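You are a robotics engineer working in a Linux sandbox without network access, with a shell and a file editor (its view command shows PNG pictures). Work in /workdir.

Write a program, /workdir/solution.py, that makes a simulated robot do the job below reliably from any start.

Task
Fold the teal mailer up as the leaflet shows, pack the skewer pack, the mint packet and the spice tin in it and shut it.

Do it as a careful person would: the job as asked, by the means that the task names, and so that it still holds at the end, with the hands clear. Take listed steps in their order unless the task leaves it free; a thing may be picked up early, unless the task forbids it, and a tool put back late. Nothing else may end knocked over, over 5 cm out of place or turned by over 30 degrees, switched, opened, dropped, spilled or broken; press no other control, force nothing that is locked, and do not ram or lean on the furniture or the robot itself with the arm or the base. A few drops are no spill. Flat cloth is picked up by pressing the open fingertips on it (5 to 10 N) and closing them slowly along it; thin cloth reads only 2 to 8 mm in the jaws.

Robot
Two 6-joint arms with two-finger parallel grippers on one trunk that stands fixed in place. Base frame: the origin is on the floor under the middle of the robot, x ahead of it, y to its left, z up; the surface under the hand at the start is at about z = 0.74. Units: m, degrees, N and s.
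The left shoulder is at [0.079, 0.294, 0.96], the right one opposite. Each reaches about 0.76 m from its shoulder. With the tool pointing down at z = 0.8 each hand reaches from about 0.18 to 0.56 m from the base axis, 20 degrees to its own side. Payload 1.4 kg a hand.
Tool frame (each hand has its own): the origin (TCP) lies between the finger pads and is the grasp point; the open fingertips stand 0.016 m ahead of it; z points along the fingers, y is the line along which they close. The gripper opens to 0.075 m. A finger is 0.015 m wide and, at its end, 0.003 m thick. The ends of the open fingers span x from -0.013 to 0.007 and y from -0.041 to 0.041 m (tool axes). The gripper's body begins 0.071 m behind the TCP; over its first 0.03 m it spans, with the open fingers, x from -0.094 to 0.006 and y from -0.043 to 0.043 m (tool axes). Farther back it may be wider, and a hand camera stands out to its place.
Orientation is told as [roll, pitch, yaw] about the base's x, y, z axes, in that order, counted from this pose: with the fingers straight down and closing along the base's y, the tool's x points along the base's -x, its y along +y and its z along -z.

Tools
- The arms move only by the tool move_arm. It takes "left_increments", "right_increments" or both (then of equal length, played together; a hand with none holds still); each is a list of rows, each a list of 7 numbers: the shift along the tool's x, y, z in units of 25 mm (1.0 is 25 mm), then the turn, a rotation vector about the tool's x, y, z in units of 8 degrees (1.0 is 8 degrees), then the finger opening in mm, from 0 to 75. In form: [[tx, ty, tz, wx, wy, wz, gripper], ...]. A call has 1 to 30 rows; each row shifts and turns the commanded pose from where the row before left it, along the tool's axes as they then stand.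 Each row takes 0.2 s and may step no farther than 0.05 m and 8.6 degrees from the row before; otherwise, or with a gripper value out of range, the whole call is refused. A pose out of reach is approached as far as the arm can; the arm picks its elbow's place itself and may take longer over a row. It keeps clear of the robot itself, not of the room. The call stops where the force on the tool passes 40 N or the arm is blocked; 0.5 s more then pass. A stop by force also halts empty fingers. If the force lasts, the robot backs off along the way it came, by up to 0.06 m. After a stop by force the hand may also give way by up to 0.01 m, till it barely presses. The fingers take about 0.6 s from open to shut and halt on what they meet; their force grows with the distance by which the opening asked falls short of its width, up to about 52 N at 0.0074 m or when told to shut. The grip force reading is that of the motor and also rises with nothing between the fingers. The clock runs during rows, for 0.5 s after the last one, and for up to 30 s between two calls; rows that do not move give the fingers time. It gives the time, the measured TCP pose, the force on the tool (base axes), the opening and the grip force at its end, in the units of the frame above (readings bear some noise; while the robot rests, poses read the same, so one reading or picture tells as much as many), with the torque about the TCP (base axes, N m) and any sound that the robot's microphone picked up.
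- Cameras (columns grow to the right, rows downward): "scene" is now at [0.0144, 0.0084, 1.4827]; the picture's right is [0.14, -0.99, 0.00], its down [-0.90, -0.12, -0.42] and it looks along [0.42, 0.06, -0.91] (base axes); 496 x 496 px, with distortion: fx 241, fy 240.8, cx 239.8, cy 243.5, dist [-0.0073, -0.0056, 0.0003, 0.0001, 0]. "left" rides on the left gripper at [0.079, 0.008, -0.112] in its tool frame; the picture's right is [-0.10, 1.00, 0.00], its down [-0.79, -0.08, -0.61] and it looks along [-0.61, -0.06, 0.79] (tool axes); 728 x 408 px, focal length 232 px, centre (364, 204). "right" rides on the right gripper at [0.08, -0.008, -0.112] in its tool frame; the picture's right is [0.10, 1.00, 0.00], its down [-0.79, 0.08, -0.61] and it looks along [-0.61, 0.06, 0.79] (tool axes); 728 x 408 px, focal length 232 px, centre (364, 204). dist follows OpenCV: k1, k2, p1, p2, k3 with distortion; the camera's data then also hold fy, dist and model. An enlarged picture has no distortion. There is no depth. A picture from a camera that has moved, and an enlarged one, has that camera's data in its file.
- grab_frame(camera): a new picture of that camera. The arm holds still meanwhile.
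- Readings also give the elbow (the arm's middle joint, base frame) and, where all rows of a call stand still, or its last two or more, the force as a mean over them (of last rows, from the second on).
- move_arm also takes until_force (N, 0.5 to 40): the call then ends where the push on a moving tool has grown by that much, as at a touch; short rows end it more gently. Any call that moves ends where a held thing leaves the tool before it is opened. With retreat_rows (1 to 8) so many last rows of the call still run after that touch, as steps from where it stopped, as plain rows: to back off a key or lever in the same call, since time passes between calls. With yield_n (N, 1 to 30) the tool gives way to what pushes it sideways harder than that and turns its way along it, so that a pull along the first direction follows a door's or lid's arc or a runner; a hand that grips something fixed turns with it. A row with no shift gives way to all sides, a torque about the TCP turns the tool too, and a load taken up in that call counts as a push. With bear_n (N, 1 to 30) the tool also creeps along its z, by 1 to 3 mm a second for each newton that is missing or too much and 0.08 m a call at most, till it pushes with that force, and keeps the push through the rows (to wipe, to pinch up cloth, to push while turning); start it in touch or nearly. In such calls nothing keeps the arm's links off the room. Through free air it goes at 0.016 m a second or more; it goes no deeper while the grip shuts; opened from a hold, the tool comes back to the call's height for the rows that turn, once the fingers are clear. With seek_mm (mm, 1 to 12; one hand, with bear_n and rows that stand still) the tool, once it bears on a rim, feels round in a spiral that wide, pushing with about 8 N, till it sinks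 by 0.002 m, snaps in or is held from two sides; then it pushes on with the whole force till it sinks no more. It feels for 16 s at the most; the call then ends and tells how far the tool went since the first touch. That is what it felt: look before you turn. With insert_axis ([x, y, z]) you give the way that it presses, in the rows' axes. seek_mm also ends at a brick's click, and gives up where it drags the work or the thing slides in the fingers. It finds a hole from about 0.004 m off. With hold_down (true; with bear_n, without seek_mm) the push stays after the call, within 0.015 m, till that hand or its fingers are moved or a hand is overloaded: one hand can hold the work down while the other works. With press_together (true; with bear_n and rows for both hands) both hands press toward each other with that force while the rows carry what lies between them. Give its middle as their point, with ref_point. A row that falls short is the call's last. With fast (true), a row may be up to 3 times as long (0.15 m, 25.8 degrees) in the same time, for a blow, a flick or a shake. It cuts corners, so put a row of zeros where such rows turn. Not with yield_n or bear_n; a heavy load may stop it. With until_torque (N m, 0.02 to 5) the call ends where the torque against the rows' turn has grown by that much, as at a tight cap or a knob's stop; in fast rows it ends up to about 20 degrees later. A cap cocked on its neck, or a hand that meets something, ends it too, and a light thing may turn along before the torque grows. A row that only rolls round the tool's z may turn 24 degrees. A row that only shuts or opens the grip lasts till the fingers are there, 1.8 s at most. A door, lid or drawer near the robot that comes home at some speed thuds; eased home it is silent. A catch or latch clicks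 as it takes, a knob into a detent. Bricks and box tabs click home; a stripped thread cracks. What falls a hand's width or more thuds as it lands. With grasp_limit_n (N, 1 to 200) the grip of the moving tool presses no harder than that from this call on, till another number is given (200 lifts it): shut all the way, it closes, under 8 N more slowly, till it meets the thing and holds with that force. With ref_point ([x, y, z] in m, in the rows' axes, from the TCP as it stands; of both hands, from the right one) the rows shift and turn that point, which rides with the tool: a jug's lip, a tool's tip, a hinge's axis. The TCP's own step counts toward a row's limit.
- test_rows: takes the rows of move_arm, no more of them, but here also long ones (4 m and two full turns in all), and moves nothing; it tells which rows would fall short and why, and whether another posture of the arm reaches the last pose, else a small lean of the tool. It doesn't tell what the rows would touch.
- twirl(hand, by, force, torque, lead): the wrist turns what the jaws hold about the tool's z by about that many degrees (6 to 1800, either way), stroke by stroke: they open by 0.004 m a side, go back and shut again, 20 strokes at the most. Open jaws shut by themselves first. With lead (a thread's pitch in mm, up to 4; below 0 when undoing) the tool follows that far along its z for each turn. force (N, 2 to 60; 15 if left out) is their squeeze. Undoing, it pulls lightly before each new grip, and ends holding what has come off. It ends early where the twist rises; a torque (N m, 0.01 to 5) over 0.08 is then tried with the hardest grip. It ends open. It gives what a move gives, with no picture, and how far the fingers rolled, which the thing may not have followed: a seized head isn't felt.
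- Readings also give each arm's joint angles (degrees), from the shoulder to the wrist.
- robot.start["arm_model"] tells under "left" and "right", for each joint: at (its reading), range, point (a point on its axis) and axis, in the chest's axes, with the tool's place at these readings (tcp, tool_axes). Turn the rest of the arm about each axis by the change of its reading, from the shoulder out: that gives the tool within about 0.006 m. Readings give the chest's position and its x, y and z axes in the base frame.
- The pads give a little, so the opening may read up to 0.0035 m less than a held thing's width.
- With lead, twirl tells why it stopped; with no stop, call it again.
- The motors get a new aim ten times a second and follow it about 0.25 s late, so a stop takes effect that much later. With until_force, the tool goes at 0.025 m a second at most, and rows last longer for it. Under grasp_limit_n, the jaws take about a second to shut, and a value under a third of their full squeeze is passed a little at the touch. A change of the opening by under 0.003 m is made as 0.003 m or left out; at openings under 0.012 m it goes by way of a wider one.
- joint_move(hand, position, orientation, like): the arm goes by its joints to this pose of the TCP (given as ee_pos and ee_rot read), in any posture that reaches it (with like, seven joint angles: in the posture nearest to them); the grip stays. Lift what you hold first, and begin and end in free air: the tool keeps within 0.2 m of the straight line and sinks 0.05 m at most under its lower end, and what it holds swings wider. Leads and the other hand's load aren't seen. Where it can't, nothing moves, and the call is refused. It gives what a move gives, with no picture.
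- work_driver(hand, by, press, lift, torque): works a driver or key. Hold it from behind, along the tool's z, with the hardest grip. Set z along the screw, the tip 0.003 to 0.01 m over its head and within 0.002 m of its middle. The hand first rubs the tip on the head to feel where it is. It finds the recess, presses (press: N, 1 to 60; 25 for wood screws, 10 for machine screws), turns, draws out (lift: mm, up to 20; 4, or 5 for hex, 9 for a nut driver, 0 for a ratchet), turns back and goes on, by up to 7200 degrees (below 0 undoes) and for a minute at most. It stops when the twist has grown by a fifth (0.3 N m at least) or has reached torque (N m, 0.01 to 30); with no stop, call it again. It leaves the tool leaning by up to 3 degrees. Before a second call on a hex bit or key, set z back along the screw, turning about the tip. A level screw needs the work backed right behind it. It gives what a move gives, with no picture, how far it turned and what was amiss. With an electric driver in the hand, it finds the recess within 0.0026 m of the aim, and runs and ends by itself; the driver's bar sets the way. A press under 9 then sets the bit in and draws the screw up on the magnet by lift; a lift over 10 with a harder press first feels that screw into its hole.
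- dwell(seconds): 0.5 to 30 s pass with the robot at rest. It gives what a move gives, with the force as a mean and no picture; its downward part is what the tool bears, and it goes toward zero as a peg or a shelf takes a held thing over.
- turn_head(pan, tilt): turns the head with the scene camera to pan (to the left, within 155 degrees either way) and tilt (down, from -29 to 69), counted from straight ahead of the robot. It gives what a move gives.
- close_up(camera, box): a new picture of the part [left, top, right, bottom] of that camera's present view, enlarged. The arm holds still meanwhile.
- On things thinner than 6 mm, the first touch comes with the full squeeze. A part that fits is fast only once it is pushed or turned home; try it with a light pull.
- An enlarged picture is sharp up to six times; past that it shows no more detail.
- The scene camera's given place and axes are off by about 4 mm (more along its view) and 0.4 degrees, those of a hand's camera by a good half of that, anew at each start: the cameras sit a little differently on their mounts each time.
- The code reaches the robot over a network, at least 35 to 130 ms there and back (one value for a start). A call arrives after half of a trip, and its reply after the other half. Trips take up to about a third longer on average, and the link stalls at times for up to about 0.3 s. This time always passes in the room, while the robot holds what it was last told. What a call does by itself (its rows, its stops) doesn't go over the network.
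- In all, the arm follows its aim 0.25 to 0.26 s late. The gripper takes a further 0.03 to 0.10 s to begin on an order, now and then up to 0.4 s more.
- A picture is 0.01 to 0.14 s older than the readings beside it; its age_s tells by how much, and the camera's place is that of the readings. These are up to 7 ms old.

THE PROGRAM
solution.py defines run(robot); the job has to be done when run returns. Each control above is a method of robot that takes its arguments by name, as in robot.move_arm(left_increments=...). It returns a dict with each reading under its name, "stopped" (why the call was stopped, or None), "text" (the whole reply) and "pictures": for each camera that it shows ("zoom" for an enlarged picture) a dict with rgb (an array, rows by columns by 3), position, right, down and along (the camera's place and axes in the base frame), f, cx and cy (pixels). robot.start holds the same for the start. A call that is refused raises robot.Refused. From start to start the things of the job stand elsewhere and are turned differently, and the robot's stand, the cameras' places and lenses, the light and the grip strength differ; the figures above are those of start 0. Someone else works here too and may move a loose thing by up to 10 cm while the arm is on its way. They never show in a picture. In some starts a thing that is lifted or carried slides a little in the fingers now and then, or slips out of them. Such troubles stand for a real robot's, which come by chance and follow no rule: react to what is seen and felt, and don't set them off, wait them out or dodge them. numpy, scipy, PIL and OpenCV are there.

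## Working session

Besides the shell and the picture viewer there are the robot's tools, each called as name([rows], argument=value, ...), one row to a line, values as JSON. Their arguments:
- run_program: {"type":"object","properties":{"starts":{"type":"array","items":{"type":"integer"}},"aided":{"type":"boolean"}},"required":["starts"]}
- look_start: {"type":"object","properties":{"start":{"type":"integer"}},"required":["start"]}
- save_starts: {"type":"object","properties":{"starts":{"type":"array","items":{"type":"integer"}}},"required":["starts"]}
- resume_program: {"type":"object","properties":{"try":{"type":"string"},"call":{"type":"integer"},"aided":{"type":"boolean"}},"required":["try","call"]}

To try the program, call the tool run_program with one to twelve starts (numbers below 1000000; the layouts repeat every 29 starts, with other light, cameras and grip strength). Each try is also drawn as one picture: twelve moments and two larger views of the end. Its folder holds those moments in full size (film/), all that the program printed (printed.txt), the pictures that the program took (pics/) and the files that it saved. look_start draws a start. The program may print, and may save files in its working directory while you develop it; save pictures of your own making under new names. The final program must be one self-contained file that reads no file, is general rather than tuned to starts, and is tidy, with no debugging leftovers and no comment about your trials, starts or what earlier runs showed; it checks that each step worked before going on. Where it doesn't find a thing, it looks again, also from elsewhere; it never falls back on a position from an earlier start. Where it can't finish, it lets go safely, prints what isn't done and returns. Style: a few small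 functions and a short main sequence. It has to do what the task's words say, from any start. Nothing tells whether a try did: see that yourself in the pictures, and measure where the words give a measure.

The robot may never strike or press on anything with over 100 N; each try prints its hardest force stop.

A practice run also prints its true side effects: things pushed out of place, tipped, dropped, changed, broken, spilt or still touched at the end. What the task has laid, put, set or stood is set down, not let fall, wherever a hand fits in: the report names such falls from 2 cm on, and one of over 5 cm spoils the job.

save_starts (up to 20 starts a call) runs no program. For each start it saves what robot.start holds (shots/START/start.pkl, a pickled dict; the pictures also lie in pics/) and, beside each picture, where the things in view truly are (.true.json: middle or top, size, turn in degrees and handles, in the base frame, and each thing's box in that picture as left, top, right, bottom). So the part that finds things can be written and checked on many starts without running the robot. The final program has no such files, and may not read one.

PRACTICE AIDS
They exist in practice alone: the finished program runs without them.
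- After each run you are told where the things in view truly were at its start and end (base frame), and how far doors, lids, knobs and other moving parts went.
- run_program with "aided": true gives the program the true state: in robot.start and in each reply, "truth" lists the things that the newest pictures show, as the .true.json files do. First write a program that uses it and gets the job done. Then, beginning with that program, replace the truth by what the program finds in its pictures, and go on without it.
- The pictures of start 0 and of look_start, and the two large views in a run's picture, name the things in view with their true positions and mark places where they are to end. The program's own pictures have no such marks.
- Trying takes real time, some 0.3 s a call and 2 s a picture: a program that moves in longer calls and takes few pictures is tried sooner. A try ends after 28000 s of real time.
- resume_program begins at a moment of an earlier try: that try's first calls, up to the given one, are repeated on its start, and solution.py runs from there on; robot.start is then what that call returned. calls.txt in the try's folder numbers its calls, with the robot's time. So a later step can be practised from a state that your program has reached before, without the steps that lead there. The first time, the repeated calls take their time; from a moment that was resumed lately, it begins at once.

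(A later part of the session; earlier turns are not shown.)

run_program(starts=[161,162,163,164,166,167,168,169,170,172,173], aided=true)

```text
start 161: the program ran to its end; ended at 1497 s after 946 calls; force stops 0; side effects: none; picture: runs/111_start161/film.png
truly, at the start (base frame, m): teal mailer middle [0.472, -0.024, 0.741], turned 42.0 degrees; skewer pack middle [0.516, -0.322, 0.748], turned -108.0 degrees; teal mailer inside top [0.469, -0.021, 0.743], turned 42.0 degrees; mint packet middle [0.367, 0.411, 0.748], turned 164.0 degrees; spice tin middle [0.514, 0.338, 0.748], turned -128.0 degrees; teal mailer tuck flap middle [0.28, 0.186, 0.741], turned to -0.0 degrees (shut 90.0, open 0.0); teal mailer lid middle [0.342, 0.119, 0.741], turned to -0.0 degrees (shut 90.0, open 0.0); teal mailer left lid wing middle [0.254, 0.039, 0.741], turned to 0.0 degrees (shut 90.0, open 0.0); teal mailer right lid wing middle [0.429, 0.199, 0.741], turned to 0.0 degrees (shut 90.0, open 0.0); teal mailer back wall middle [0.406, 0.048, 0.741], turned to -0.0 degrees (shut 90.0, open 0.0); teal mailer left back ear middle [0.313, -0.039, 0.741], turned to 0.0 degrees (shut 90.0, open 0.0); teal mailer right back ear middle [0.501, 0.133, 0.741], turned to 0.0 degrees (shut 90.0, open 0.0); teal mailer left inner wall middle [0.312, -0.169, 0.741], turned to 0.0 degrees (shut 90.0, open 0.0); teal mailer left wall top middle [0.34, -0.144, 0.741], turned to 0.0 degrees (shut 90.0, open 0.0); teal mailer left front ear middle [0.442, -0.18, 0.741], turned to -0.0 degrees (shut 90.0, open 0.0); teal mailer left outer wall middle [0.369, -0.117, 0.741], turned to 0.0 degrees (shut 90.0, open 0.0)
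truly, at the end (base frame, m): teal mailer middle [0.435, -0.001, 0.741], turned -89.0 degrees; skewer pack middle [0.433, -0.006, 0.751], turned -100.0 degrees; teal mailer inside top [0.439, -0.001, 0.743], turned -89.0 degrees
truly, parts that move: teal mailer tuck flap turns from 90 (shut) to 0 (open) degrees: -0 at the start, -0.5 to 134.9 on the way, 88.5 at the end; teal mailer lid turns from 90 (shut) to 0 (open) degrees: -0 at the start, -11.4 to 91.2 on the way, 91.1 at the end; teal mailer left lid wing turns from 90 (shut) to 0 (open) degrees: 0 at the start, 0 to 151 on the way, 89.2 at the end; teal mailer right lid wing turns from 90 (shut) to 0 (open) degrees: 0 at the start, 0 to 157.2 on the way, 92.6 at the end; teal mailer back wall turns from 90 (shut) to 0 (open) degrees: -0 at the start, -0.1 to 92.7 on the way, 91.1 at the end; teal mailer left back ear turns from 90 (shut) to 0 (open) degrees: 0 at the start, -24.2 to 153.5 on the way, 89.6 at the end; teal mailer right back ear turns from 90 (shut) to 0 (open) degrees: 0 at the start, -24.2 to 154.8 on the way, 89.6 at the end; teal mailer left inner wall turns from 90 (shut) to 0 (open) degrees: 0 at the start, 0 to 119.2 on the way, 97.4 at the end
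the arm stopped: stopped in row 2 (left hand): the arm was blocked (hand on something outside); the commanded pose is now the measured one
the front wall does not stand
the arm stopped: stopped in row 2 (left hand): the arm was blocked (hand on something outside); the commanded pose is now the measured one
the front wall does not stand
an ear has not stayed in
The mailer is folded, packed and shut.

start 162: the program ran to its end; ended at 1242 s after 757 calls; force stops 0; side effects: none; picture: runs/111_start162/film.png
truly, at the start (base frame, m): teal mailer middle [0.267, -0.015, 0.741], turned -76.0 degrees; skewer pack middle [0.233, -0.336, 0.748], turned 104.0 degrees; teal mailer inside top [0.271, -0.014, 0.743], turned -76.0 degrees; mint packet middle [0.413, 0.429, 0.748], turned -60.0 degrees; spice tin middle [0.525, 0.231, 0.748], turned 63.0 degrees; teal mailer right outer wall middle [0.301, -0.15, 0.741], turned to 0.0 degrees (shut 90.0, open 0.0); teal mailer left back ear middle [0.329, 0.132, 0.741], turned to 0.0 degrees (shut 90.0, open 0.0); teal mailer left lid wing middle [0.426, 0.147, 0.741], turned to 0.0 degrees (shut 90.0, open 0.0); teal mailer right back ear middle [0.391, -0.116, 0.741], turned to 0.0 degrees (shut 90.0, open 0.0); teal mailer right wall top middle [0.31, -0.188, 0.741], turned to 0.0 degrees (shut 90.0, open 0.0); teal mailer left inner wall middle [0.215, 0.195, 0.741], turned to 0.0 degrees (shut 90.0, open 0.0); teal mailer right inner wall middle [0.319, -0.225, 0.741], turned to 0.0 degrees (shut 90.0, open 0.0); teal mailer left wall top middle [0.224, 0.158, 0.741], turned to 0.0 degrees (shut 90.0, open 0.0); teal mailer back wall middle [0.361, 0.008, 0.741], turned to -0.0 degrees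 (shut 90.0, open 0.0); teal mailer right front ear middle [0.205, -0.162, 0.741], turned to -0.0 degrees (shut 90.0, open 0.0); teal mailer left outer wall middle [0.234, 0.12, 0.741], turned to 0.0 degrees (shut 90.0, open 0.0)
truly, at the end (base frame, m): teal mailer middle [0.432, 0.002, 0.741], turned -90.0 degrees; skewer pack middle [0.433, 0.0, 0.751], turned -98.0 degrees; teal mailer inside top [0.436, 0.002, 0.743], turned -90.0 degrees; spice tin middle [0.428, 0.001, 0.783], turned -80.0 degrees
truly, parts that move: teal mailer right outer wall turns from 90 (shut) to 0 (open) degrees: 0 at the start, 0 to 90.4 on the way, 89.7 at the end; teal mailer left back ear turns from 90 (shut) to 0 (open) degrees: 0 at the start, -19.4 to 154.3 on the way, 89.6 at the end; teal mailer left lid wing turns from 90 (shut) to 0 (open) degrees: 0 at the start, 0 to 149.4 on the way, 89.2 at the end; teal mailer right back ear turns from 90 (shut) to 0 (open) degrees: 0 at the start, -19.4 to 154.8 on the way, 89.6 at the end; teal mailer right wall top turns from 90 (shut) to 0 (open) degrees: 0 at the start, -0.2 to 99.7 on the way, 83.1 at the end; teal mailer left inner wall turns from 90 (shut) to 0 (open) degrees: 0 at the start, 0 to 111.8 on the way, 90.6 at the end; teal mailer right inner wall turns from 90 (shut) to 0 (open) degrees: 0 at the start, -0.2 to 109.6 on the way, 96.2 at the end; teal mailer left wall top turns from 90 (shut) to 0 (open) degrees: 0 at the start, 0 to 91.7 on the way, 88.8 at the end
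The mailer is folded, packed and shut.

start 163: the program ran to its end; ended at 1457 s after 915 calls; force stops 0; side effects: none; picture: runs/111_start163/film.png
truly, at the start (base frame, m): teal mailer middle [0.5, 0.148, 0.741], turned 125.0 degrees; skewer pack middle [0.452, -0.221, 0.748], turned 52.0 degrees; teal mailer inside top [0.496, 0.146, 0.743], turned 125.0 degrees; mint packet middle [0.634, 0.36, 0.748], turned 46.0 degrees; spice tin middle [0.283, 0.408, 0.748], turned 171.0 degrees; teal mailer tuck flap middle [0.267, -0.016, 0.741], turned to -0.0 degrees (shut 90.0, open 0.0); teal mailer lid middle [0.342, 0.037, 0.741], turned to -0.0 degrees (shut 90.0, open 0.0); teal mailer left lid wing middle [0.411, -0.06, 0.741], turned to 0.0 degrees (shut 90.0, open 0.0); teal mailer right lid wing middle [0.274, 0.134, 0.741], turned to 0.0 degrees (shut 90.0, open 0.0); teal mailer right back ear middle [0.348, 0.197, 0.741], turned to 0.0 degrees (shut 90.0, open 0.0); teal mailer right wall top middle [0.397, 0.294, 0.741], turned to 0.0 degrees (shut 90.0, open 0.0); teal mailer back wall middle [0.42, 0.092, 0.741], turned to -0.0 degrees (shut 90.0, open 0.0); teal mailer right inner wall middle [0.375, 0.325, 0.741], turned to 0.0 degrees (shut 90.0, open 0.0); teal mailer right outer wall middle [0.42, 0.262, 0.741], turned to 0.0 degrees (shut 90.0, open 0.0); teal mailer left back ear middle [0.495, -0.011, 0.741], turned to 0.0 degrees (shut 90.0, open 0.0); teal mailer right front ear middle [0.504, 0.308, 0.741], turned to -0.0 degrees (shut 90.0, open 0.0)
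truly, at the end (base frame, m): teal mailer middle [0.409, 0.001, 0.741], turned -92.0 degrees; skewer pack middle [0.409, -0.001, 0.751], turned 79.0 degrees; teal mailer inside top [0.413, 0.0, 0.743], turned -92.0 degrees
truly, parts that move: teal mailer tuck flap turns from 90 (shut) to 0 (open) degrees: -0 at the start, -0 to 142 on the way, 88.5 at the end; teal mailer lid turns from 90 (shut) to 0 (open) degrees: -0 at the start, -10.3 to 91.2 on the way, 91.1 at the end; teal mailer left lid wing turns from 90 (shut) to 0 (open) degrees: 0 at the start, 0 to 151.8 on the way, 89.6 at the end; teal mailer right lid wing turns from 90 (shut) to 0 (open) degrees: 0 at the start, 0 to 151.2 on the way, 89.2 at the end; teal mailer right back ear turns from 90 (shut) to 0 (open) degrees: 0 at the start, -21.6 to 155.5 on the way, 89.6 at the end; teal mailer right wall top turns from 90 (shut) to 0 (open) degrees: 0 at the start, -0.2 to 89 on the way, 87.8 at the end; teal mailer back wall turns from 90 (shut) to 0 (open) degrees: -0 at the start, -0 to 145.6 on the way, 91 at the end; teal mailer right inner wall turns from 90 (shut) to 0 (open) degrees: 0 at the start, 0 to 130.6 on the way, 91.6 at the end
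a side wall does not stand
The mailer is folded, packed and shut.

start 164: the program ran to its end; ended at 1364 s after 856 calls; force stops 0; side effects: none; picture: runs/111_start164/film.png
truly, at the start (base frame, m): teal mailer middle [0.341, 0.009, 0.741], turned -105.0 degrees; skewer pack middle [0.365, -0.492, 0.748], turned -23.0 degrees; teal mailer inside top [0.345, 0.008, 0.743], turned -105.0 degrees; mint packet middle [0.313, 0.397, 0.748], turned 26.0 degrees; spice tin middle [0.238, 0.261, 0.748], turned 14.0 degrees; teal mailer left wall top middle [0.386, 0.181, 0.741], turned to 0.0 degrees (shut 90.0, open 0.0); teal mailer left inner wall middle [0.396, 0.218, 0.741], turned to 0.0 degrees (shut 90.0, open 0.0); teal mailer left outer wall middle [0.376, 0.143, 0.741], turned to 0.0 degrees (shut 90.0, open 0.0); teal mailer left front ear middle [0.281, 0.156, 0.741], turned to -0.0 degrees (shut 90.0, open 0.0); teal mailer right front ear middle [0.216, -0.091, 0.741], turned to -0.0 degrees (shut 90.0, open 0.0); teal mailer left back ear middle [0.466, 0.108, 0.741], turned to 0.0 degrees (shut 90.0, open 0.0); teal mailer right outer wall middle [0.306, -0.126, 0.741], turned to 0.0 degrees (shut 90.0, open 0.0); teal mailer right wall top middle [0.296, -0.163, 0.741], turned to 0.0 degrees (shut 90.0, open 0.0); teal mailer right inner wall middle [0.286, -0.2, 0.741], turned to 0.0 degrees (shut 90.0, open 0.0); teal mailer front wall middle [0.247, 0.033, 0.741], turned to 0.0 degrees (shut 90.0, open 0.0); teal mailer right back ear middle [0.401, -0.139, 0.741], turned to 0.0 degrees (shut 90.0, open 0.0)
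truly, at the end (base frame, m): teal mailer middle [0.39, 0.01, 0.741], turned -93.0 degrees; skewer pack middle [0.391, 0.005, 0.751], turned 79.0 degrees; teal mailer inside top [0.394, 0.01, 0.743], turned -93.0 degrees; linen caddy middle [0.405, 0.785, 0.76], turned -90.0 degrees
truly, parts that move: teal mailer left wall top turns from 90 (shut) to 0 (open) degrees: 0 at the start, -0.1 to 95.6 on the way, 81.6 at the end; teal mailer left inner wall turns from 90 (shut) to 0 (open) degrees: 0 at the start, 0 to 110.5 on the way, 97.7 at the end; teal mailer left outer wall turns from 90 (shut) to 0 (open) degrees: 0 at the start, 0 to 90.5 on the way, 89.7 at the end; teal mailer left front ear turns from 90 (shut) to 0 (open) degrees: -0 at the start, -16.3 to 155.2 on the way, 89.6 at the end; teal mailer right front ear turns from 90 (shut) to 0 (open) degrees: -0 at the start, -16.3 to 158.7 on the way, 89.5 at the end; teal mailer left back ear turns from 90 (shut) to 0 (open) degrees: 0 at the start, -19.2 to 154.6 on the way, 89.6 at the end; teal mailer right outer wall turns from 90 (shut) to 0 (open) degrees: 0 at the start, -0.5 to 90.4 on the way, 89.6 at the end; teal mailer right wall top turns from 90 (shut) to 0 (open) degrees: 0 at the start, -3.1 to 99.7 on the way, 91.9 at the end
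the skewer pack does not lie in the middle
the lid is not shut
The mailer is folded, packed and shut.

start 166: the program ran to its end; ended at 1186 s after 716 calls; force stops 1, the hardest at 40 N; side effects: none; picture: runs/111_start166/film.png
truly, at the start (base frame, m): teal mailer middle [0.33, 0.063, 0.741], turned -91.0 degrees; skewer pack middle [0.376, -0.293, 0.748], turned -160.0 degrees; teal mailer inside top [0.334, 0.063, 0.743], turned -91.0 degrees; mint packet middle [0.625, 0.344, 0.748], turned -75.0 degrees; spice tin middle [0.347, 0.504, 0.748], turned 112.0 degrees; teal mailer front wall middle [0.233, 0.065, 0.741], turned to 0.0 degrees (shut 90.0, open 0.0); teal mailer right front ear middle [0.231, -0.062, 0.741], turned to -0.0 degrees (shut 90.0, open 0.0); teal mailer right outer wall middle [0.327, -0.076, 0.741], turned to 0.0 degrees (shut 90.0, open 0.0); teal mailer right wall top middle [0.326, -0.115, 0.741], turned to 0.0 degrees (shut 90.0, open 0.0); teal mailer right inner wall middle [0.325, -0.153, 0.741], turned to 0.0 degrees (shut 90.0, open 0.0); teal mailer back wall middle [0.427, 0.061, 0.741], turned to -0.0 degrees (shut 90.0, open 0.0); teal mailer left inner wall middle [0.335, 0.279, 0.741], turned to 0.0 degrees (shut 90.0, open 0.0); teal mailer right back ear middle [0.423, -0.067, 0.741], turned to 0.0 degrees (shut 90.0, open 0.0); teal mailer left wall top middle [0.334, 0.241, 0.741], turned to 0.0 degrees (shut 90.0, open 0.0); teal mailer left front ear middle [0.237, 0.193, 0.741], turned to -0.0 degrees (shut 90.0, open 0.0); teal mailer left outer wall middle [0.333, 0.202, 0.741], turned to 0.0 degrees (shut 90.0, open 0.0)
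truly, at the end (base frame, m): teal mailer middle [0.426, -0.01, 0.741], turned -87.0 degrees; skewer pack middle [0.425, -0.014, 0.751], turned -97.0 degrees; teal mailer inside top [0.43, -0.009, 0.743], turned -87.0 degrees
truly, parts that move: teal mailer front wall turns from 90 (shut) to 0 (open) degrees: 0 at the start, 0 to 140.4 on the way, 89.3 at the end; teal mailer right front ear turns from 90 (shut) to 0 (open) degrees: -0 at the start, -10.8 to 156.3 on the way, 89.5 at the end; teal mailer right outer wall turns from 90 (shut) to 0 (open) degrees: 0 at the start, 0 to 90.3 on the way, 89.6 at the end; teal mailer right wall top turns from 90 (shut) to 0 (open) degrees: 0 at the start, -0.2 to 99.5 on the way, 90.3 at the end; teal mailer right inner wall turns from 90 (shut) to 0 (open) degrees: 0 at the start, -0.3 to 98.8 on the way, 89.2 at the end; teal mailer back wall turns from 90 (shut) to 0 (open) degrees: -0 at the start, -0 to 144 on the way, 91 at the end; teal mailer left inner wall turns from 90 (shut) to 0 (open) degrees: 0 at the start, 0 to 109.3 on the way, 92.4 at the end; teal mailer right back ear turns from 90 (shut) to 0 (open) degrees: 0 at the start, -17.7 to 154.3 on the way, 89.6 at the end
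The mailer is folded, packed and shut.

start 167: the program ran to its end; ended at 1437 s after 931 calls; force stops 0; side effects: none; picture: runs/111_start167/film.png
truly, at the start (base frame, m): teal mailer middle [0.528, 0.115, 0.741], turned 66.0 degrees; skewer pack middle [0.423, -0.384, 0.748], turned 79.0 degrees; teal mailer inside top [0.524, 0.116, 0.743], turned 66.0 degrees; mint packet middle [0.503, 0.398, 0.748], turned -13.0 degrees; spice tin middle [0.349, 0.362, 0.748], turned 57.0 degrees; teal mailer tuck flap middle [0.267, 0.229, 0.741], turned to -0.0 degrees (shut 90.0, open 0.0); teal mailer lid middle [0.351, 0.192, 0.741], turned to -0.0 degrees (shut 90.0, open 0.0); teal mailer right lid wing middle [0.399, 0.301, 0.741], turned to 0.0 degrees (shut 90.0, open 0.0); teal mailer left lid wing middle [0.304, 0.083, 0.741], turned to 0.0 degrees (shut 90.0, open 0.0); teal mailer left back ear middle [0.389, 0.036, 0.741], turned to 0.0 degrees (shut 90.0, open 0.0); teal mailer back wall middle [0.439, 0.153, 0.741], turned to -0.0 degrees (shut 90.0, open 0.0); teal mailer left inner wall middle [0.441, -0.083, 0.741], turned to 0.0 degrees (shut 90.0, open 0.0); teal mailer left wall top middle [0.456, -0.048, 0.741], turned to 0.0 degrees (shut 90.0, open 0.0); teal mailer right back ear middle [0.491, 0.27, 0.741], turned to 0.0 degrees (shut 90.0, open 0.0); teal mailer left outer wall middle [0.472, -0.013, 0.741], turned to 0.0 degrees (shut 90.0, open 0.0); teal mailer right outer wall middle [0.584, 0.242, 0.741], turned to 0.0 degrees (shut 90.0, open 0.0)
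truly, at the end (base frame, m): teal mailer middle [0.446, -0.007, 0.741], turned -94.0 degrees; skewer pack middle [0.445, -0.006, 0.751], turned 78.0 degrees; teal mailer inside top [0.45, -0.007, 0.743], turned -94.0 degrees
truly, parts that move: teal mailer tuck flap turns from 90 (shut) to 0 (open) degrees: -0 at the start, -0 to 132.4 on the way, 88.5 at the end; teal mailer lid turns from 90 (shut) to 0 (open) degrees: -0 at the start, -8.4 to 91.2 on the way, 91.1 at the end; teal mailer right lid wing turns from 90 (shut) to 0 (open) degrees: 0 at the start, 0 to 154.3 on the way, 89.2 at the end; teal mailer left lid wing turns from 90 (shut) to 0 (open) degrees: 0 at the start, 0 to 160.4 on the way, 89.2 at the end; teal mailer left back ear turns from 90 (shut) to 0 (open) degrees: 0 at the start, -21.8 to 154.4 on the way, 89.6 at the end; teal mailer back wall turns from 90 (shut) to 0 (open) degrees: -0 at the start, -0.1 to 145.7 on the way, 91.1 at the end; teal mailer left inner wall turns from 90 (shut) to 0 (open) degrees: 0 at the start, 0 to 111.1 on the way, 100.4 at the end; teal mailer left wall top turns from 90 (shut) to 0 (open) degrees: 0 at the start, -0.2 to 85.4 on the way, 78.9 at the end
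an ear has not stayed in
The mailer is folded, packed and shut.

start 168: the program ran to its end; ended at 1186 s after 758 calls; force stops 0; side effects: none; picture: runs/111_start168/film.png
truly, at the start (base frame, m): teal mailer middle [0.488, 0.293, 0.741], turned 179.0 degrees; skewer pack middle [0.474, -0.168, 0.748], turned 47.0 degrees; teal mailer inside top [0.488, 0.289, 0.743], turned 179.0 degrees; mint packet middle [0.507, 0.525, 0.748], turned 98.0 degrees; spice tin middle [0.307, 0.529, 0.748], turned -102.0 degrees; teal mailer right lid wing middle [0.366, 0.102, 0.741], turned to 0.0 degrees (shut 90.0, open 0.0); teal mailer right front ear middle [0.362, 0.391, 0.741], turned to -0.0 degrees (shut 90.0, open 0.0); teal mailer right wall top middle [0.31, 0.296, 0.741], turned to 0.0 degrees (shut 90.0, open 0.0); teal mailer right inner wall middle [0.272, 0.297, 0.741], turned to 0.0 degrees (shut 90.0, open 0.0); teal mailer right outer wall middle [0.349, 0.295, 0.741], turned to -0.0 degrees (shut 90.0, open 0.0); teal mailer right back ear middle [0.358, 0.199, 0.741], turned to 0.0 degrees (shut 90.0, open 0.0); teal mailer tuck flap middle [0.483, 0.009, 0.741], turned to -0.0 degrees (shut 90.0, open 0.0); teal mailer lid middle [0.484, 0.1, 0.741], turned to -0.0 degrees (shut 90.0, open 0.0); teal mailer front wall middle [0.49, 0.389, 0.741], turned to 0.0 degrees (shut 90.0, open 0.0); teal mailer back wall middle [0.486, 0.196, 0.741], turned to -0.0 degrees (shut 90.0, open 0.0); teal mailer left front ear middle [0.617, 0.386, 0.741], turned to -0.0 degrees (shut 90.0, open 0.0)
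truly, at the end (base frame, m): teal mailer middle [0.425, 0.001, 0.741], turned -90.0 degrees; skewer pack middle [0.425, 0.001, 0.751], turned 82.0 degrees; teal mailer inside top [0.429, 0.001, 0.743], turned -90.0 degrees
truly, parts that move: teal mailer right lid wing turns from 90 (shut) to 0 (open) degrees: 0 at the start, 0 to 150.2 on the way, 89.2 at the end; teal mailer right front ear turns from 90 (shut) to 0 (open) degrees: -0 at the start, -6.4 to 158.1 on the way, 89.6 at the end; teal mailer right wall top turns from 90 (shut) to 0 (open) degrees: 0 at the start, -0.1 to 99.5 on the way, 83.6 at the end; teal mailer right inner wall turns from 90 (shut) to 0 (open) degrees: 0 at the start, 0 to 106.4 on the way, 95.8 at the end; teal mailer right outer wall turns from 90 (shut) to 0 (open) degrees: -0 at the start, -0 to 90.4 on the way, 89.6 at the end; teal mailer right back ear turns from 90 (shut) to 0 (open) degrees: 0 at the start, -16.4 to 157.8 on the way, 89.6 at the end; teal mailer tuck flap turns from 90 (shut) to 0 (open) degrees: -0 at the start, -0.2 to 139.3 on the way, 88.5 at the end; teal mailer lid turns from 90 (shut) to 0 (open) degrees: -0 at the start, -12.9 to 91.2 on the way, 91.1 at the end
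The mailer is folded, packed and shut.

start 169: the program ran to its end; ended at 1498 s after 956 calls; force stops 1, the hardest at 40 N; side effects: kit spice on the floor; picture: runs/111_start169/film.png
truly, at the start (base frame, m): teal mailer middle [0.553, -0.102, 0.741], turned 64.0 degrees; skewer pack middle [0.492, -0.446, 0.748], turned 2.0 degrees; teal mailer inside top [0.55, -0.1, 0.743], turned 64.0 degrees; mint packet middle [0.609, 0.277, 0.748], turned 82.0 degrees; spice tin middle [0.461, 0.35, 0.748], turned -156.0 degrees; teal mailer left lid wing middle [0.328, -0.125, 0.741], turned to 0.0 degrees (shut 90.0, open 0.0); teal mailer left back ear middle [0.412, -0.175, 0.741], turned to 0.0 degrees (shut 90.0, open 0.0); teal mailer tuck flap middle [0.297, 0.021, 0.741], turned to -0.0 degrees (shut 90.0, open 0.0); teal mailer right lid wing middle [0.431, 0.089, 0.741], turned to 0.0 degrees (shut 90.0, open 0.0); teal mailer lid middle [0.38, -0.019, 0.741], turned to -0.0 degrees (shut 90.0, open 0.0); teal mailer left outer wall middle [0.493, -0.227, 0.741], turned to 0.0 degrees (shut 90.0, open 0.0); teal mailer left wall top middle [0.477, -0.262, 0.741], turned to 0.0 degrees (shut 90.0, open 0.0); teal mailer left inner wall middle [0.46, -0.297, 0.741], turned to 0.0 degrees (shut 90.0, open 0.0); teal mailer back wall middle [0.466, -0.06, 0.741], turned to -0.0 degrees (shut 90.0, open 0.0); teal mailer right back ear middle [0.522, 0.055, 0.741], turned to 0.0 degrees (shut 90.0, open 0.0); teal mailer left front ear middle [0.585, -0.258, 0.741], turned to -0.0 degrees (shut 90.0, open 0.0)
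truly, at the end (base frame, m): teal mailer middle [0.43, -0.003, 0.741], turned -91.0 degrees; skewer pack middle [0.427, -0.005, 0.751], turned 81.0 degrees; teal mailer inside top [0.434, -0.003, 0.743], turned -91.0 degrees; mint packet middle [0.434, 0.0, 0.767], turned 98.0 degrees; spice tin middle [0.305, -0.144, 0.008], turned -136.0 degrees
truly, parts that move: teal mailer left lid wing turns from 90 (shut) to 0 (open) degrees: 0 at the start, 0 to 28.8 on the way, 10.8 at the end; teal mailer left back ear turns from 90 (shut) to 0 (open) degrees: 0 at the start, -22.6 to 156.6 on the way, 89.5 at the end; teal mailer tuck flap turns from 90 (shut) to 0 (open) degrees: -0 at the start, -0 to 0.1 on the way, 0 at the end; teal mailer right lid wing turns from 90 (shut) to 0 (open) degrees: 0 at the start, 0 to 0.4 on the way, 0.2 at the end; teal mailer lid turns from 90 (shut) to 0 (open) degrees: -0 at the start, -7.2 to 7.1 on the way, 0.1 at the end; teal mailer left outer wall turns from 90 (shut) to 0 (open) degrees: 0 at the start, 0 to 90.6 on the way, 89.6 at the end; teal mailer left wall top turns from 90 (shut) to 0 (open) degrees: 0 at the start, 0 to 94.8 on the way, 90.6 at the end; teal mailer left inner wall turns from 90 (shut) to 0 (open) degrees: 0 at the start, 0 to 112.2 on the way, 88.8 at the end
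the spice tin is not to be found
the spice tin is not to be found
the spice tin is not in the mailer
the spice tin is not to be found
the spice tin is not in the mailer
the spice tin is not to be found
the spice tin is not in the mailer
the spice tin is not to be found
the spice tin is not in the mailer
the spice tin is not to be found
the spice tin is not in the mailer
Not done: pack the spice tin, fold the tuck flap, fold the left wing, fold the right wing, shut the lid

start 170: the program ran to its end; ended at 1212 s after 766 calls; force stops 0; side effects: none; picture: runs/111_start170/film.png
truly, at the start (base frame, m): teal mailer middle [0.48, 0.075, 0.741], turned 123.0 degrees; skewer pack middle [0.446, -0.397, 0.748], turned -17.0 degrees; teal mailer inside top [0.477, 0.072, 0.743], turned 123.0 degrees; mint packet middle [0.581, 0.426, 0.748], turned -100.0 degrees; spice tin middle [0.466, 0.422, 0.748], turned -10.0 degrees; teal mailer lid middle [0.319, -0.031, 0.741], turned to -0.0 degrees (shut 90.0, open 0.0); teal mailer tuck flap middle [0.242, -0.082, 0.741], turned to -0.0 degrees (shut 90.0, open 0.0); teal mailer right lid wing middle [0.254, 0.068, 0.741], turned to 0.0 degrees (shut 90.0, open 0.0); teal mailer back wall middle [0.399, 0.021, 0.741], turned to -0.0 degrees (shut 90.0, open 0.0); teal mailer left lid wing middle [0.384, -0.131, 0.741], turned to 0.0 degrees (shut 90.0, open 0.0); teal mailer right back ear middle [0.33, 0.128, 0.741], turned to 0.0 degrees (shut 90.0, open 0.0); teal mailer right inner wall middle [0.361, 0.255, 0.741], turned to 0.0 degrees (shut 90.0, open 0.0); teal mailer right wall top middle [0.382, 0.223, 0.741], turned to 0.0 degrees (shut 90.0, open 0.0); teal mailer right outer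 wall middle [0.403, 0.191, 0.741], turned to 0.0 degrees (shut 90.0, open 0.0); teal mailer left back ear middle [0.47, -0.085, 0.741], turned to 0.0 degrees (shut 90.0, open 0.0); teal mailer right front ear middle [0.49, 0.234, 0.741], turned to -0.0 degrees (shut 90.0, open 0.0)
truly, at the end (base frame, m): teal mailer middle [0.43, -0.008, 0.741], turned -91.0 degrees; skewer pack middle [0.431, -0.012, 0.751], turned 80.0 degrees; teal mailer inside top [0.434, -0.008, 0.743], turned -91.0 degrees
truly, parts that move: teal mailer lid turns from 90 (shut) to 0 (open) degrees: -0 at the start, -8.7 to 91.2 on the way, 91.2 at the end; teal mailer tuck flap turns from 90 (shut) to 0 (open) degrees: -0 at the start, -0 to 135.4 on the way, 88.5 at the end; teal mailer right lid wing turns from 90 (shut) to 0 (open) degrees: 0 at the start, 0 to 153.2 on the way, 89.2 at the end; teal mailer back wall turns from 90 (shut) to 0 (open) degrees: -0 at the start, -0.1 to 144.8 on the way, 91.1 at the end; teal mailer left lid wing turns from 90 (shut) to 0 (open) degrees: 0 at the start, 0 to 154.8 on the way, 89.2 at the end; teal mailer right back ear turns from 90 (shut) to 0 (open) degrees: 0 at the start, -19.2 to 154.8 on the way, 89.6 at the end; teal mailer right inner wall turns from 90 (shut) to 0 (open) degrees: 0 at the start, 0 to 98.9 on the way, 90.2 at the end; teal mailer right wall top turns from 90 (shut) to 0 (open) degrees: 0 at the start, -0.1 to 99.8 on the way, 89.2 at the end
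The mailer is folded, packed and shut.

start 172: the program ran to its end; ended at 1173 s after 741 calls; force stops 0; side effects: none; picture: runs/111_start172/film.png
truly, at the start (base frame, m): teal mailer middle [0.454, 0.12, 0.741], turned -77.0 degrees; skewer pack middle [0.347, -0.188, 0.748], turned 23.0 degrees; teal mailer inside top [0.458, 0.121, 0.743], turned -77.0 degrees; mint packet middle [0.509, 0.428, 0.748], turned -140.0 degrees; spice tin middle [0.376, 0.529, 0.748], turned -15.0 degrees; teal mailer left inner wall middle [0.404, 0.33, 0.741], turned to 0.0 degrees (shut 90.0, open 0.0); teal mailer left wall top middle [0.413, 0.293, 0.741], turned to 0.0 degrees (shut 90.0, open 0.0); teal mailer left outer wall middle [0.422, 0.255, 0.741], turned to 0.0 degrees (shut 90.0, open 0.0); teal mailer left front ear middle [0.332, 0.222, 0.741], turned to -0.0 degrees (shut 90.0, open 0.0); teal mailer front wall middle [0.36, 0.098, 0.741], turned to 0.0 degrees (shut 90.0, open 0.0); teal mailer right front ear middle [0.391, -0.026, 0.741], turned to -0.0 degrees (shut 90.0, open 0.0); teal mailer left back ear middle [0.518, 0.266, 0.741], turned to 0.0 degrees (shut 90.0, open 0.0); teal mailer right outer wall middle [0.486, -0.015, 0.741], turned to 0.0 degrees (shut 90.0, open 0.0); teal mailer right wall top middle [0.495, -0.053, 0.741], turned to 0.0 degrees (shut 90.0, open 0.0); teal mailer right inner wall middle [0.504, -0.09, 0.741], turned to 0.0 degrees (shut 90.0, open 0.0); teal mailer left lid wing middle [0.614, 0.28, 0.741], turned to 0.0 degrees (shut 90.0, open 0.0)
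truly, at the end (base frame, m): teal mailer middle [0.422, -0.002, 0.741], turned -92.0 degrees; skewer pack middle [0.422, -0.007, 0.751], turned 80.0 degrees; teal mailer inside top [0.426, -0.002, 0.743], turned -92.0 degrees
truly, parts that move: teal mailer left inner wall turns from 90 (shut) to 0 (open) degrees: 0 at the start, 0 to 112.4 on the way, 99.3 at the end; teal mailer left wall top turns from 90 (shut) to 0 (open) degrees: 0 at the start, -0.1 to 80.9 on the way, 80 at the end; teal mailer left outer wall turns from 90 (shut) to 0 (open) degrees: 0 at the start, -1.2 to 91.2 on the way, 89.7 at the end; teal mailer left front ear turns from 90 (shut) to 0 (open) degrees: -0 at the start, -7 to 153.8 on the way, 89.6 at the end; teal mailer front wall turns from 90 (shut) to 0 (open) degrees: 0 at the start, 0 to 139.7 on the way, 89.3 at the end; teal mailer right front ear turns from 90 (shut) to 0 (open) degrees: -0 at the start, -5.6 to 153.3 on the way, 89.5 at the end; teal mailer left back ear turns from 90 (shut) to 0 (open) degrees: 0 at the start, -15.7 to 154.5 on the way, 89.6 at the end; teal mailer right outer wall turns from 90 (shut) to 0 (open) degrees: 0 at the start, 0 to 90.4 on the way, 89.6 at the end
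The mailer is folded, packed and shut.

start 173: the program ran to its end; ended at 1121 s after 721 calls; force stops 1, the hardest at 40 N; side effects: none; picture: runs/111_start173/film.png
truly, at the start (base frame, m): teal mailer middle [0.427, 0.045, 0.741], turned -89.0 degrees; skewer pack middle [0.399, -0.391, 0.748], turned 115.0 degrees; teal mailer inside top [0.431, 0.045, 0.743], turned -89.0 degrees; mint packet middle [0.591, 0.398, 0.748], turned -178.0 degrees; spice tin middle [0.423, 0.407, 0.748], turned 148.0 degrees; teal mailer right front ear middle [0.333, -0.084, 0.741], turned to -0.0 degrees (shut 90.0, open 0.0); teal mailer right outer wall middle [0.429, -0.094, 0.741], turned to 0.0 degrees (shut 90.0, open 0.0); teal mailer right wall top middle [0.43, -0.133, 0.741], turned to 0.0 degrees (shut 90.0, open 0.0); teal mailer front wall middle [0.33, 0.043, 0.741], turned to 0.0 degrees (shut 90.0, open 0.0); teal mailer right inner wall middle [0.431, -0.171, 0.741], turned to 0.0 degrees (shut 90.0, open 0.0); teal mailer right back ear middle [0.525, -0.08, 0.741], turned to 0.0 degrees (shut 90.0, open 0.0); teal mailer back wall middle [0.524, 0.047, 0.741], turned to -0.0 degrees (shut 90.0, open 0.0); teal mailer left front ear middle [0.329, 0.171, 0.741], turned to -0.0 degrees (shut 90.0, open 0.0); teal mailer left outer wall middle [0.424, 0.184, 0.741], turned to 0.0 degrees (shut 90.0, open 0.0); teal mailer right lid wing middle [0.622, -0.07, 0.741], turned to 0.0 degrees (shut 90.0, open 0.0); teal mailer left wall top middle [0.423, 0.223, 0.741], turned to 0.0 degrees (shut 90.0, open 0.0)
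truly, at the end (base frame, m): teal mailer middle [0.441, -0.025, 0.741], turned -85.0 degrees; skewer pack middle [0.439, -0.029, 0.751], turned -94.0 degrees; teal mailer inside top [0.445, -0.025, 0.743], turned -85.0 degrees
truly, parts that move: teal mailer right front ear turns from 90 (shut) to 0 (open) degrees: -0 at the start, -12.7 to 156.9 on the way, 89.6 at the end; teal mailer right outer wall turns from 90 (shut) to 0 (open) degrees: 0 at the start, 0 to 90.4 on the way, 89.6 at the end; teal mailer right wall top turns from 90 (shut) to 0 (open) degrees: 0 at the start, -0.1 to 99.7 on the way, 85.9 at the end; teal mailer front wall turns from 90 (shut) to 0 (open) degrees: 0 at the start, 0 to 142.4 on the way, 89.4 at the end; teal mailer right inner wall turns from 90 (shut) to 0 (open) degrees: 0 at the start, -0.1 to 107.1 on the way, 93.5 at the end; teal mailer right back ear turns from 90 (shut) to 0 (open) degrees: 0 at the start, -21.3 to 154.2 on the way, 89.6 at the end; teal mailer back wall turns from 90 (shut) to 0 (open) degrees: -0 at the start, -0 to 145.5 on the way, 91 at the end; teal mailer left front ear turns from 90 (shut) to 0 (open) degrees: -0 at the start, -12.7 to 155.3 on the way, 89.6 at the end
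The mailer is folded, packed and shut.
```

```bash
cd /workdir; cat src/8_pack.py | sed -n 1,125p; awk '/STEP 13/,/TROUBLE/' runs/111_start169/log.txt | grep -v 'reach:275' | cut -c1-190 | head -50
```

```text
# ---------------------------------------------------------------- packing and shutting

def gripping(point, heading, cant=0):
    """The pose that holds a flat thing by its long sides, canted about its length."""
    point = np.asarray(point, float)
    return hinged(point, np.radians(cant) * level(heading)) @ tool(point, *leaning(heading, 20, 0))


def bed_of(name):
    """The height in the mailer of what one of the goods is laid on."""
    return CARD + sum(GOODS[other][2] for other in list(GOODS)[:list(GOODS).index(name)])


def over_bed(job, arm, name, u, v, height):
    """The grip on one of the goods over the mailer, canted so that the wrist clears the lid."""
    return gripping(job.box.point((u, v, bed_of(name) + 5 + height)), job.box.place[2] - 81 * arm.side, 8 * arm.side)


def take(arm, name, pose, width):
    """Come down on one of the goods and grip it lightly."""
    arm.reach(shifted(pose, 22 * UP), width=width)
    arm.reach(pose, step=6)
    arm.grip(0, 20)
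    arm.fetched = pose
    expect(abs(arm.opening - GOODS[name][1]) < 5, f'the fingers missed the {name}')


def set_down(job, arm, name):
    """Lower a carried thing onto its bed in the mailer, let go and take the hand out."""
    above, v = 96 - bed_of(name), -3.5 * arm.side  # a thing comes to lie a little toward the arm
    arm.reach(over_bed(job, arm, name, 0, v, 10), step=10)
    expect(abs(arm.opening - GOODS[name][1]) < 5, f'the {name} has slipped')
    arm.go(over_bed(job, arm, name, 0, v, -1), push=-UP, step=3)
    arm.fetched = None
    arm.grip(GOODS[name][1] + 9)
    arm.go(over_bed(job, arm, name, 0, v, above), over_bed(job, arm, name, -15, 230 * arm.side, above + 20), step=25)
    job.stand_back()


def lies_in_box(job, name):
    """The (u, v) and the heading with which one of the goods lies in the mailer, or None."""
    box = job.look()
    for place in find_good(job.zoom(box.corners('base'), 12), name, bed_of(name)):
        spot = box.local([*place[:2], TABLE])[:2]
        if (np.abs(spot) < [45, 70]).all():
            return np.array([*spot, place[2] - box.place[2]])


def off_grip(job, arm, name):
    """How much farther a carried thing's leading end stands out of the grip than half its length."""
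    length, width, thickness = GOODS[name]
    top = np.array(list(product(range(length), range(-width // 2, width // 2, 4), [thickness - 5])))
    points = carry(placed(carry(arm.pose, TIP), bearing(arm.pose[:3, 2])), top)
    view = job.zoom(points, 25)
    return max(top[sample(patches_of(view, name), view.pixels(points)) > 0.5, 0], default=length / 2) - length / 2


def fetch(job, name):
    """Carry one of the goods low over the table, then over a side wall into the mailer."""
    arm = park(job, name, stencil([job.box.point([(-150, -180, 0), (-150, 180, 0), (150, 180, 0), (150, -180, 0)])]))
    place, above = job.goods[name], 96 - bed_of(name)
    natural = outward(arm, place)[1] - 15 * arm.side
    start = np.array([*place[:2], TABLE + 5, natural + wrapped(place[2] - natural, 180)])
    end = np.array([*job.box.point((-15, 225 * arm.side, 42)), job.box.place[2] - 81 * arm.side])
    pick, arm.width = gripping(start[:3], start[3]), 75
    arm.play(arm.swing(arm.solve(shifted(pick, 80 * UP), NEUTRAL)))
    take(arm, name, pick, 75)
    arm.go(*(gripping(row[:3], row[3]) for row in np.linspace(start + [0, 0, 34, 0], end, 4)), step=25, turn=6)
    expect(abs(arm.opening - GOODS[name][1]) < 5 and abs(off_grip(job, arm, name)) < 14, f'the {name} has slipped')
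    job.look()
    way = [over_bed(job, arm, name, u, v * arm.side, above) for u, v in ((-15, 205), (-8, 60), (0, 0))]
    arm.go(*way, step=25, turn=6)
    set_down(job, arm, name)


def regrasp(job, name, spot):
    """Take one of the goods up in the mailer, with the hand that it is turned for, and lay it in the middle."""
    arm = min(job.arms, key=lambda arm: abs(wrapped(spot[2] + 81 * arm.side, 180)))
    turn = np.radians(np.clip(wrapped(spot[2] + 81 * arm.side, 180), -12, 12))
    pose, arm.width = over_bed(job, arm, name, *spot[:2], 1), min(GOODS[name][1] + 26, 73)
    arm.play(arm.swing(arm.solve(over_bed(job, arm, name, -15, 230 * arm.side, 110), NEUTRAL)))
    arm.go(over_bed(job, arm, name, *spot[:2], 96 - bed_of(name)))
    take(arm, name, hinged(carry(pose, TIP), turn * UP) @ pose, arm.width)
    set_down(job, arm, name)


def pack(job, name):
    """Lay one of the goods lengthwise in the middle of the mailer, on those before it."""
    job.stand_back()
    spot = lies_in_box(job, name)
    if (np.abs(job.box.place - HOME) > [25, 40, 8]).any():
        centre(job)
    if spot is None:
        fetch(job, name)
    else:
        regrasp(job, name, spot)


def check_packed(job, name):
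    spot = lies_in_box(job, name)
    expect(spot is not None, f'the {name} is not in the mailer')
    job.goods.pop(name, None)
    job.unpacked = [other for other in job.unpacked if other != name]
    leeway = 12, min(85 - GOODS[name][0] / 2, 20)  # the lid's wings have to pass its ends
    expect((np.abs(spot[:2]) < leeway).all(), f'the {name} does not lie in the middle')


def hold_down(job):
    """Bear on the top of the left wall with two fingertips, clear of the lid's way at first."""
    pose = job.box.hand((-29, 101, 73), (-90, 48, 180), TIP + [-7, 0, 0])
    job.left.go(shifted(drawn_back(pose, 80), 20 * UP), width=40)
    job.left.press(pose, 11)


def let_up(job):
    job.left.ease()
    job.left.go(*(shifted(job.left.goal, job.box.way(way)) for way in ([0, 8, 14], [0, 90, 75])), step=20)


def tuck_grip(box, side):
    return box.pinching('tuck', (294, 62 * side), -108 * side, -side)


1287 STEP 13 pack the spice tin
  1288 stand_back:870<pack:1613 L p-289,535,221 e2,-1,2 w61 F0,-1,-4 R p-266,-524,224 e0,-2,4 w45 F0,-1,-2 |
1288 LOOK lies_in_box:1566<pack:1614 [435.2  -4.8  -0.8] d5,-2,0 front=91 back=90 lFE=90 lBE=90 lW=10 lO=89 lT=89 lI=88 rFE=90 rBE=90 rO=89 rT=92 rI=91(86) | 
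  1290 stand_back:870<views:885 L p-289,535,222 e3,-1,3 w61 F0,-1,-4 R p-266,-524,224 e0,-2,4 w45 F0,0,-2 |
  1292 views:888<find:893 L p-106,382,216 e4,-1,-4 w61 F-8,-3,-5 |
  1294 in_place:371<wait:375 |
  1298 stand_back:870<views:890 L p-289,539,221 e3,4,2 w61 F4,8,3 R p-266,-524,224 e0,-2,5 w45 F0,-1,-2 |
  1300 views:888<find:893 R p-102,-373,217 e-2,4,-3 w45 F-6,2,-5 |
  1301 in_place:371<wait:375 |
  1304 stand_back:870<views:890 L p-290,540,221 e2,4,2 w61 F3,6,4 R p-267,-518,221 e-1,4,1 w45 F1,-6,2 |
  1305 ease:294<retreat:1817 L p-290,540,221 e2,4,2 w61 F4,7,3 |
  1306 in_place:371<grip:306 L p-290,540,220 e2,4,1 w75 F3,6,3 |
  1308 retreat:1820 L p-288,540,250 e3,6,-4 w75 F-4,-7,-4 |
  1309 in_place:371<grip:306 L p-289,536,249 e2,2,-5 w75 F-4,-5,-4 |
  1310 retreat:1820 L p-290,534,294 e0,0,5 w75 F-1,-2,-4 |
  1311 ease:294<retreat:1817 R p-268,-517,220 e-1,5,0 w45 F2,-6,2 |
  1312 in_place:371<grip:306 R p-268,-518,220 e-2,5,0 w75 F2,-6,2 |
  1313 retreat:1820 R p-265,-524,253 e1,-1,-2 w75 F-1,6,-4 |
  1314 in_place:371<grip:306 R p-267,-519,253 e-1,4,-2 w75 F-2,8,-4 |
  1316 retreat:1820 R p-266,-521,296 e-1,4,6 w75 F1,2,-3 |
  1317 stand_back:870<retreat:1825 L p-290,540,216 e2,4,-3 w75 F1,2,3 R p-268,-519,217 e-2,3,-3 w75 F1,0,2 |
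1317 LOOK lies_in_box:1566<check_packed:1624 [435.3  -4.9  -0.8] d5,-2,0 front=91 back=90 lFE=90 lBE=90 lW=10 lO=89 lT=90 lI=88 rFE=90 rBE=90 rO=89 rT=92 rI=91(86) | 
TROUBLE the spice tin is not in the mailer check_packed:1625
```

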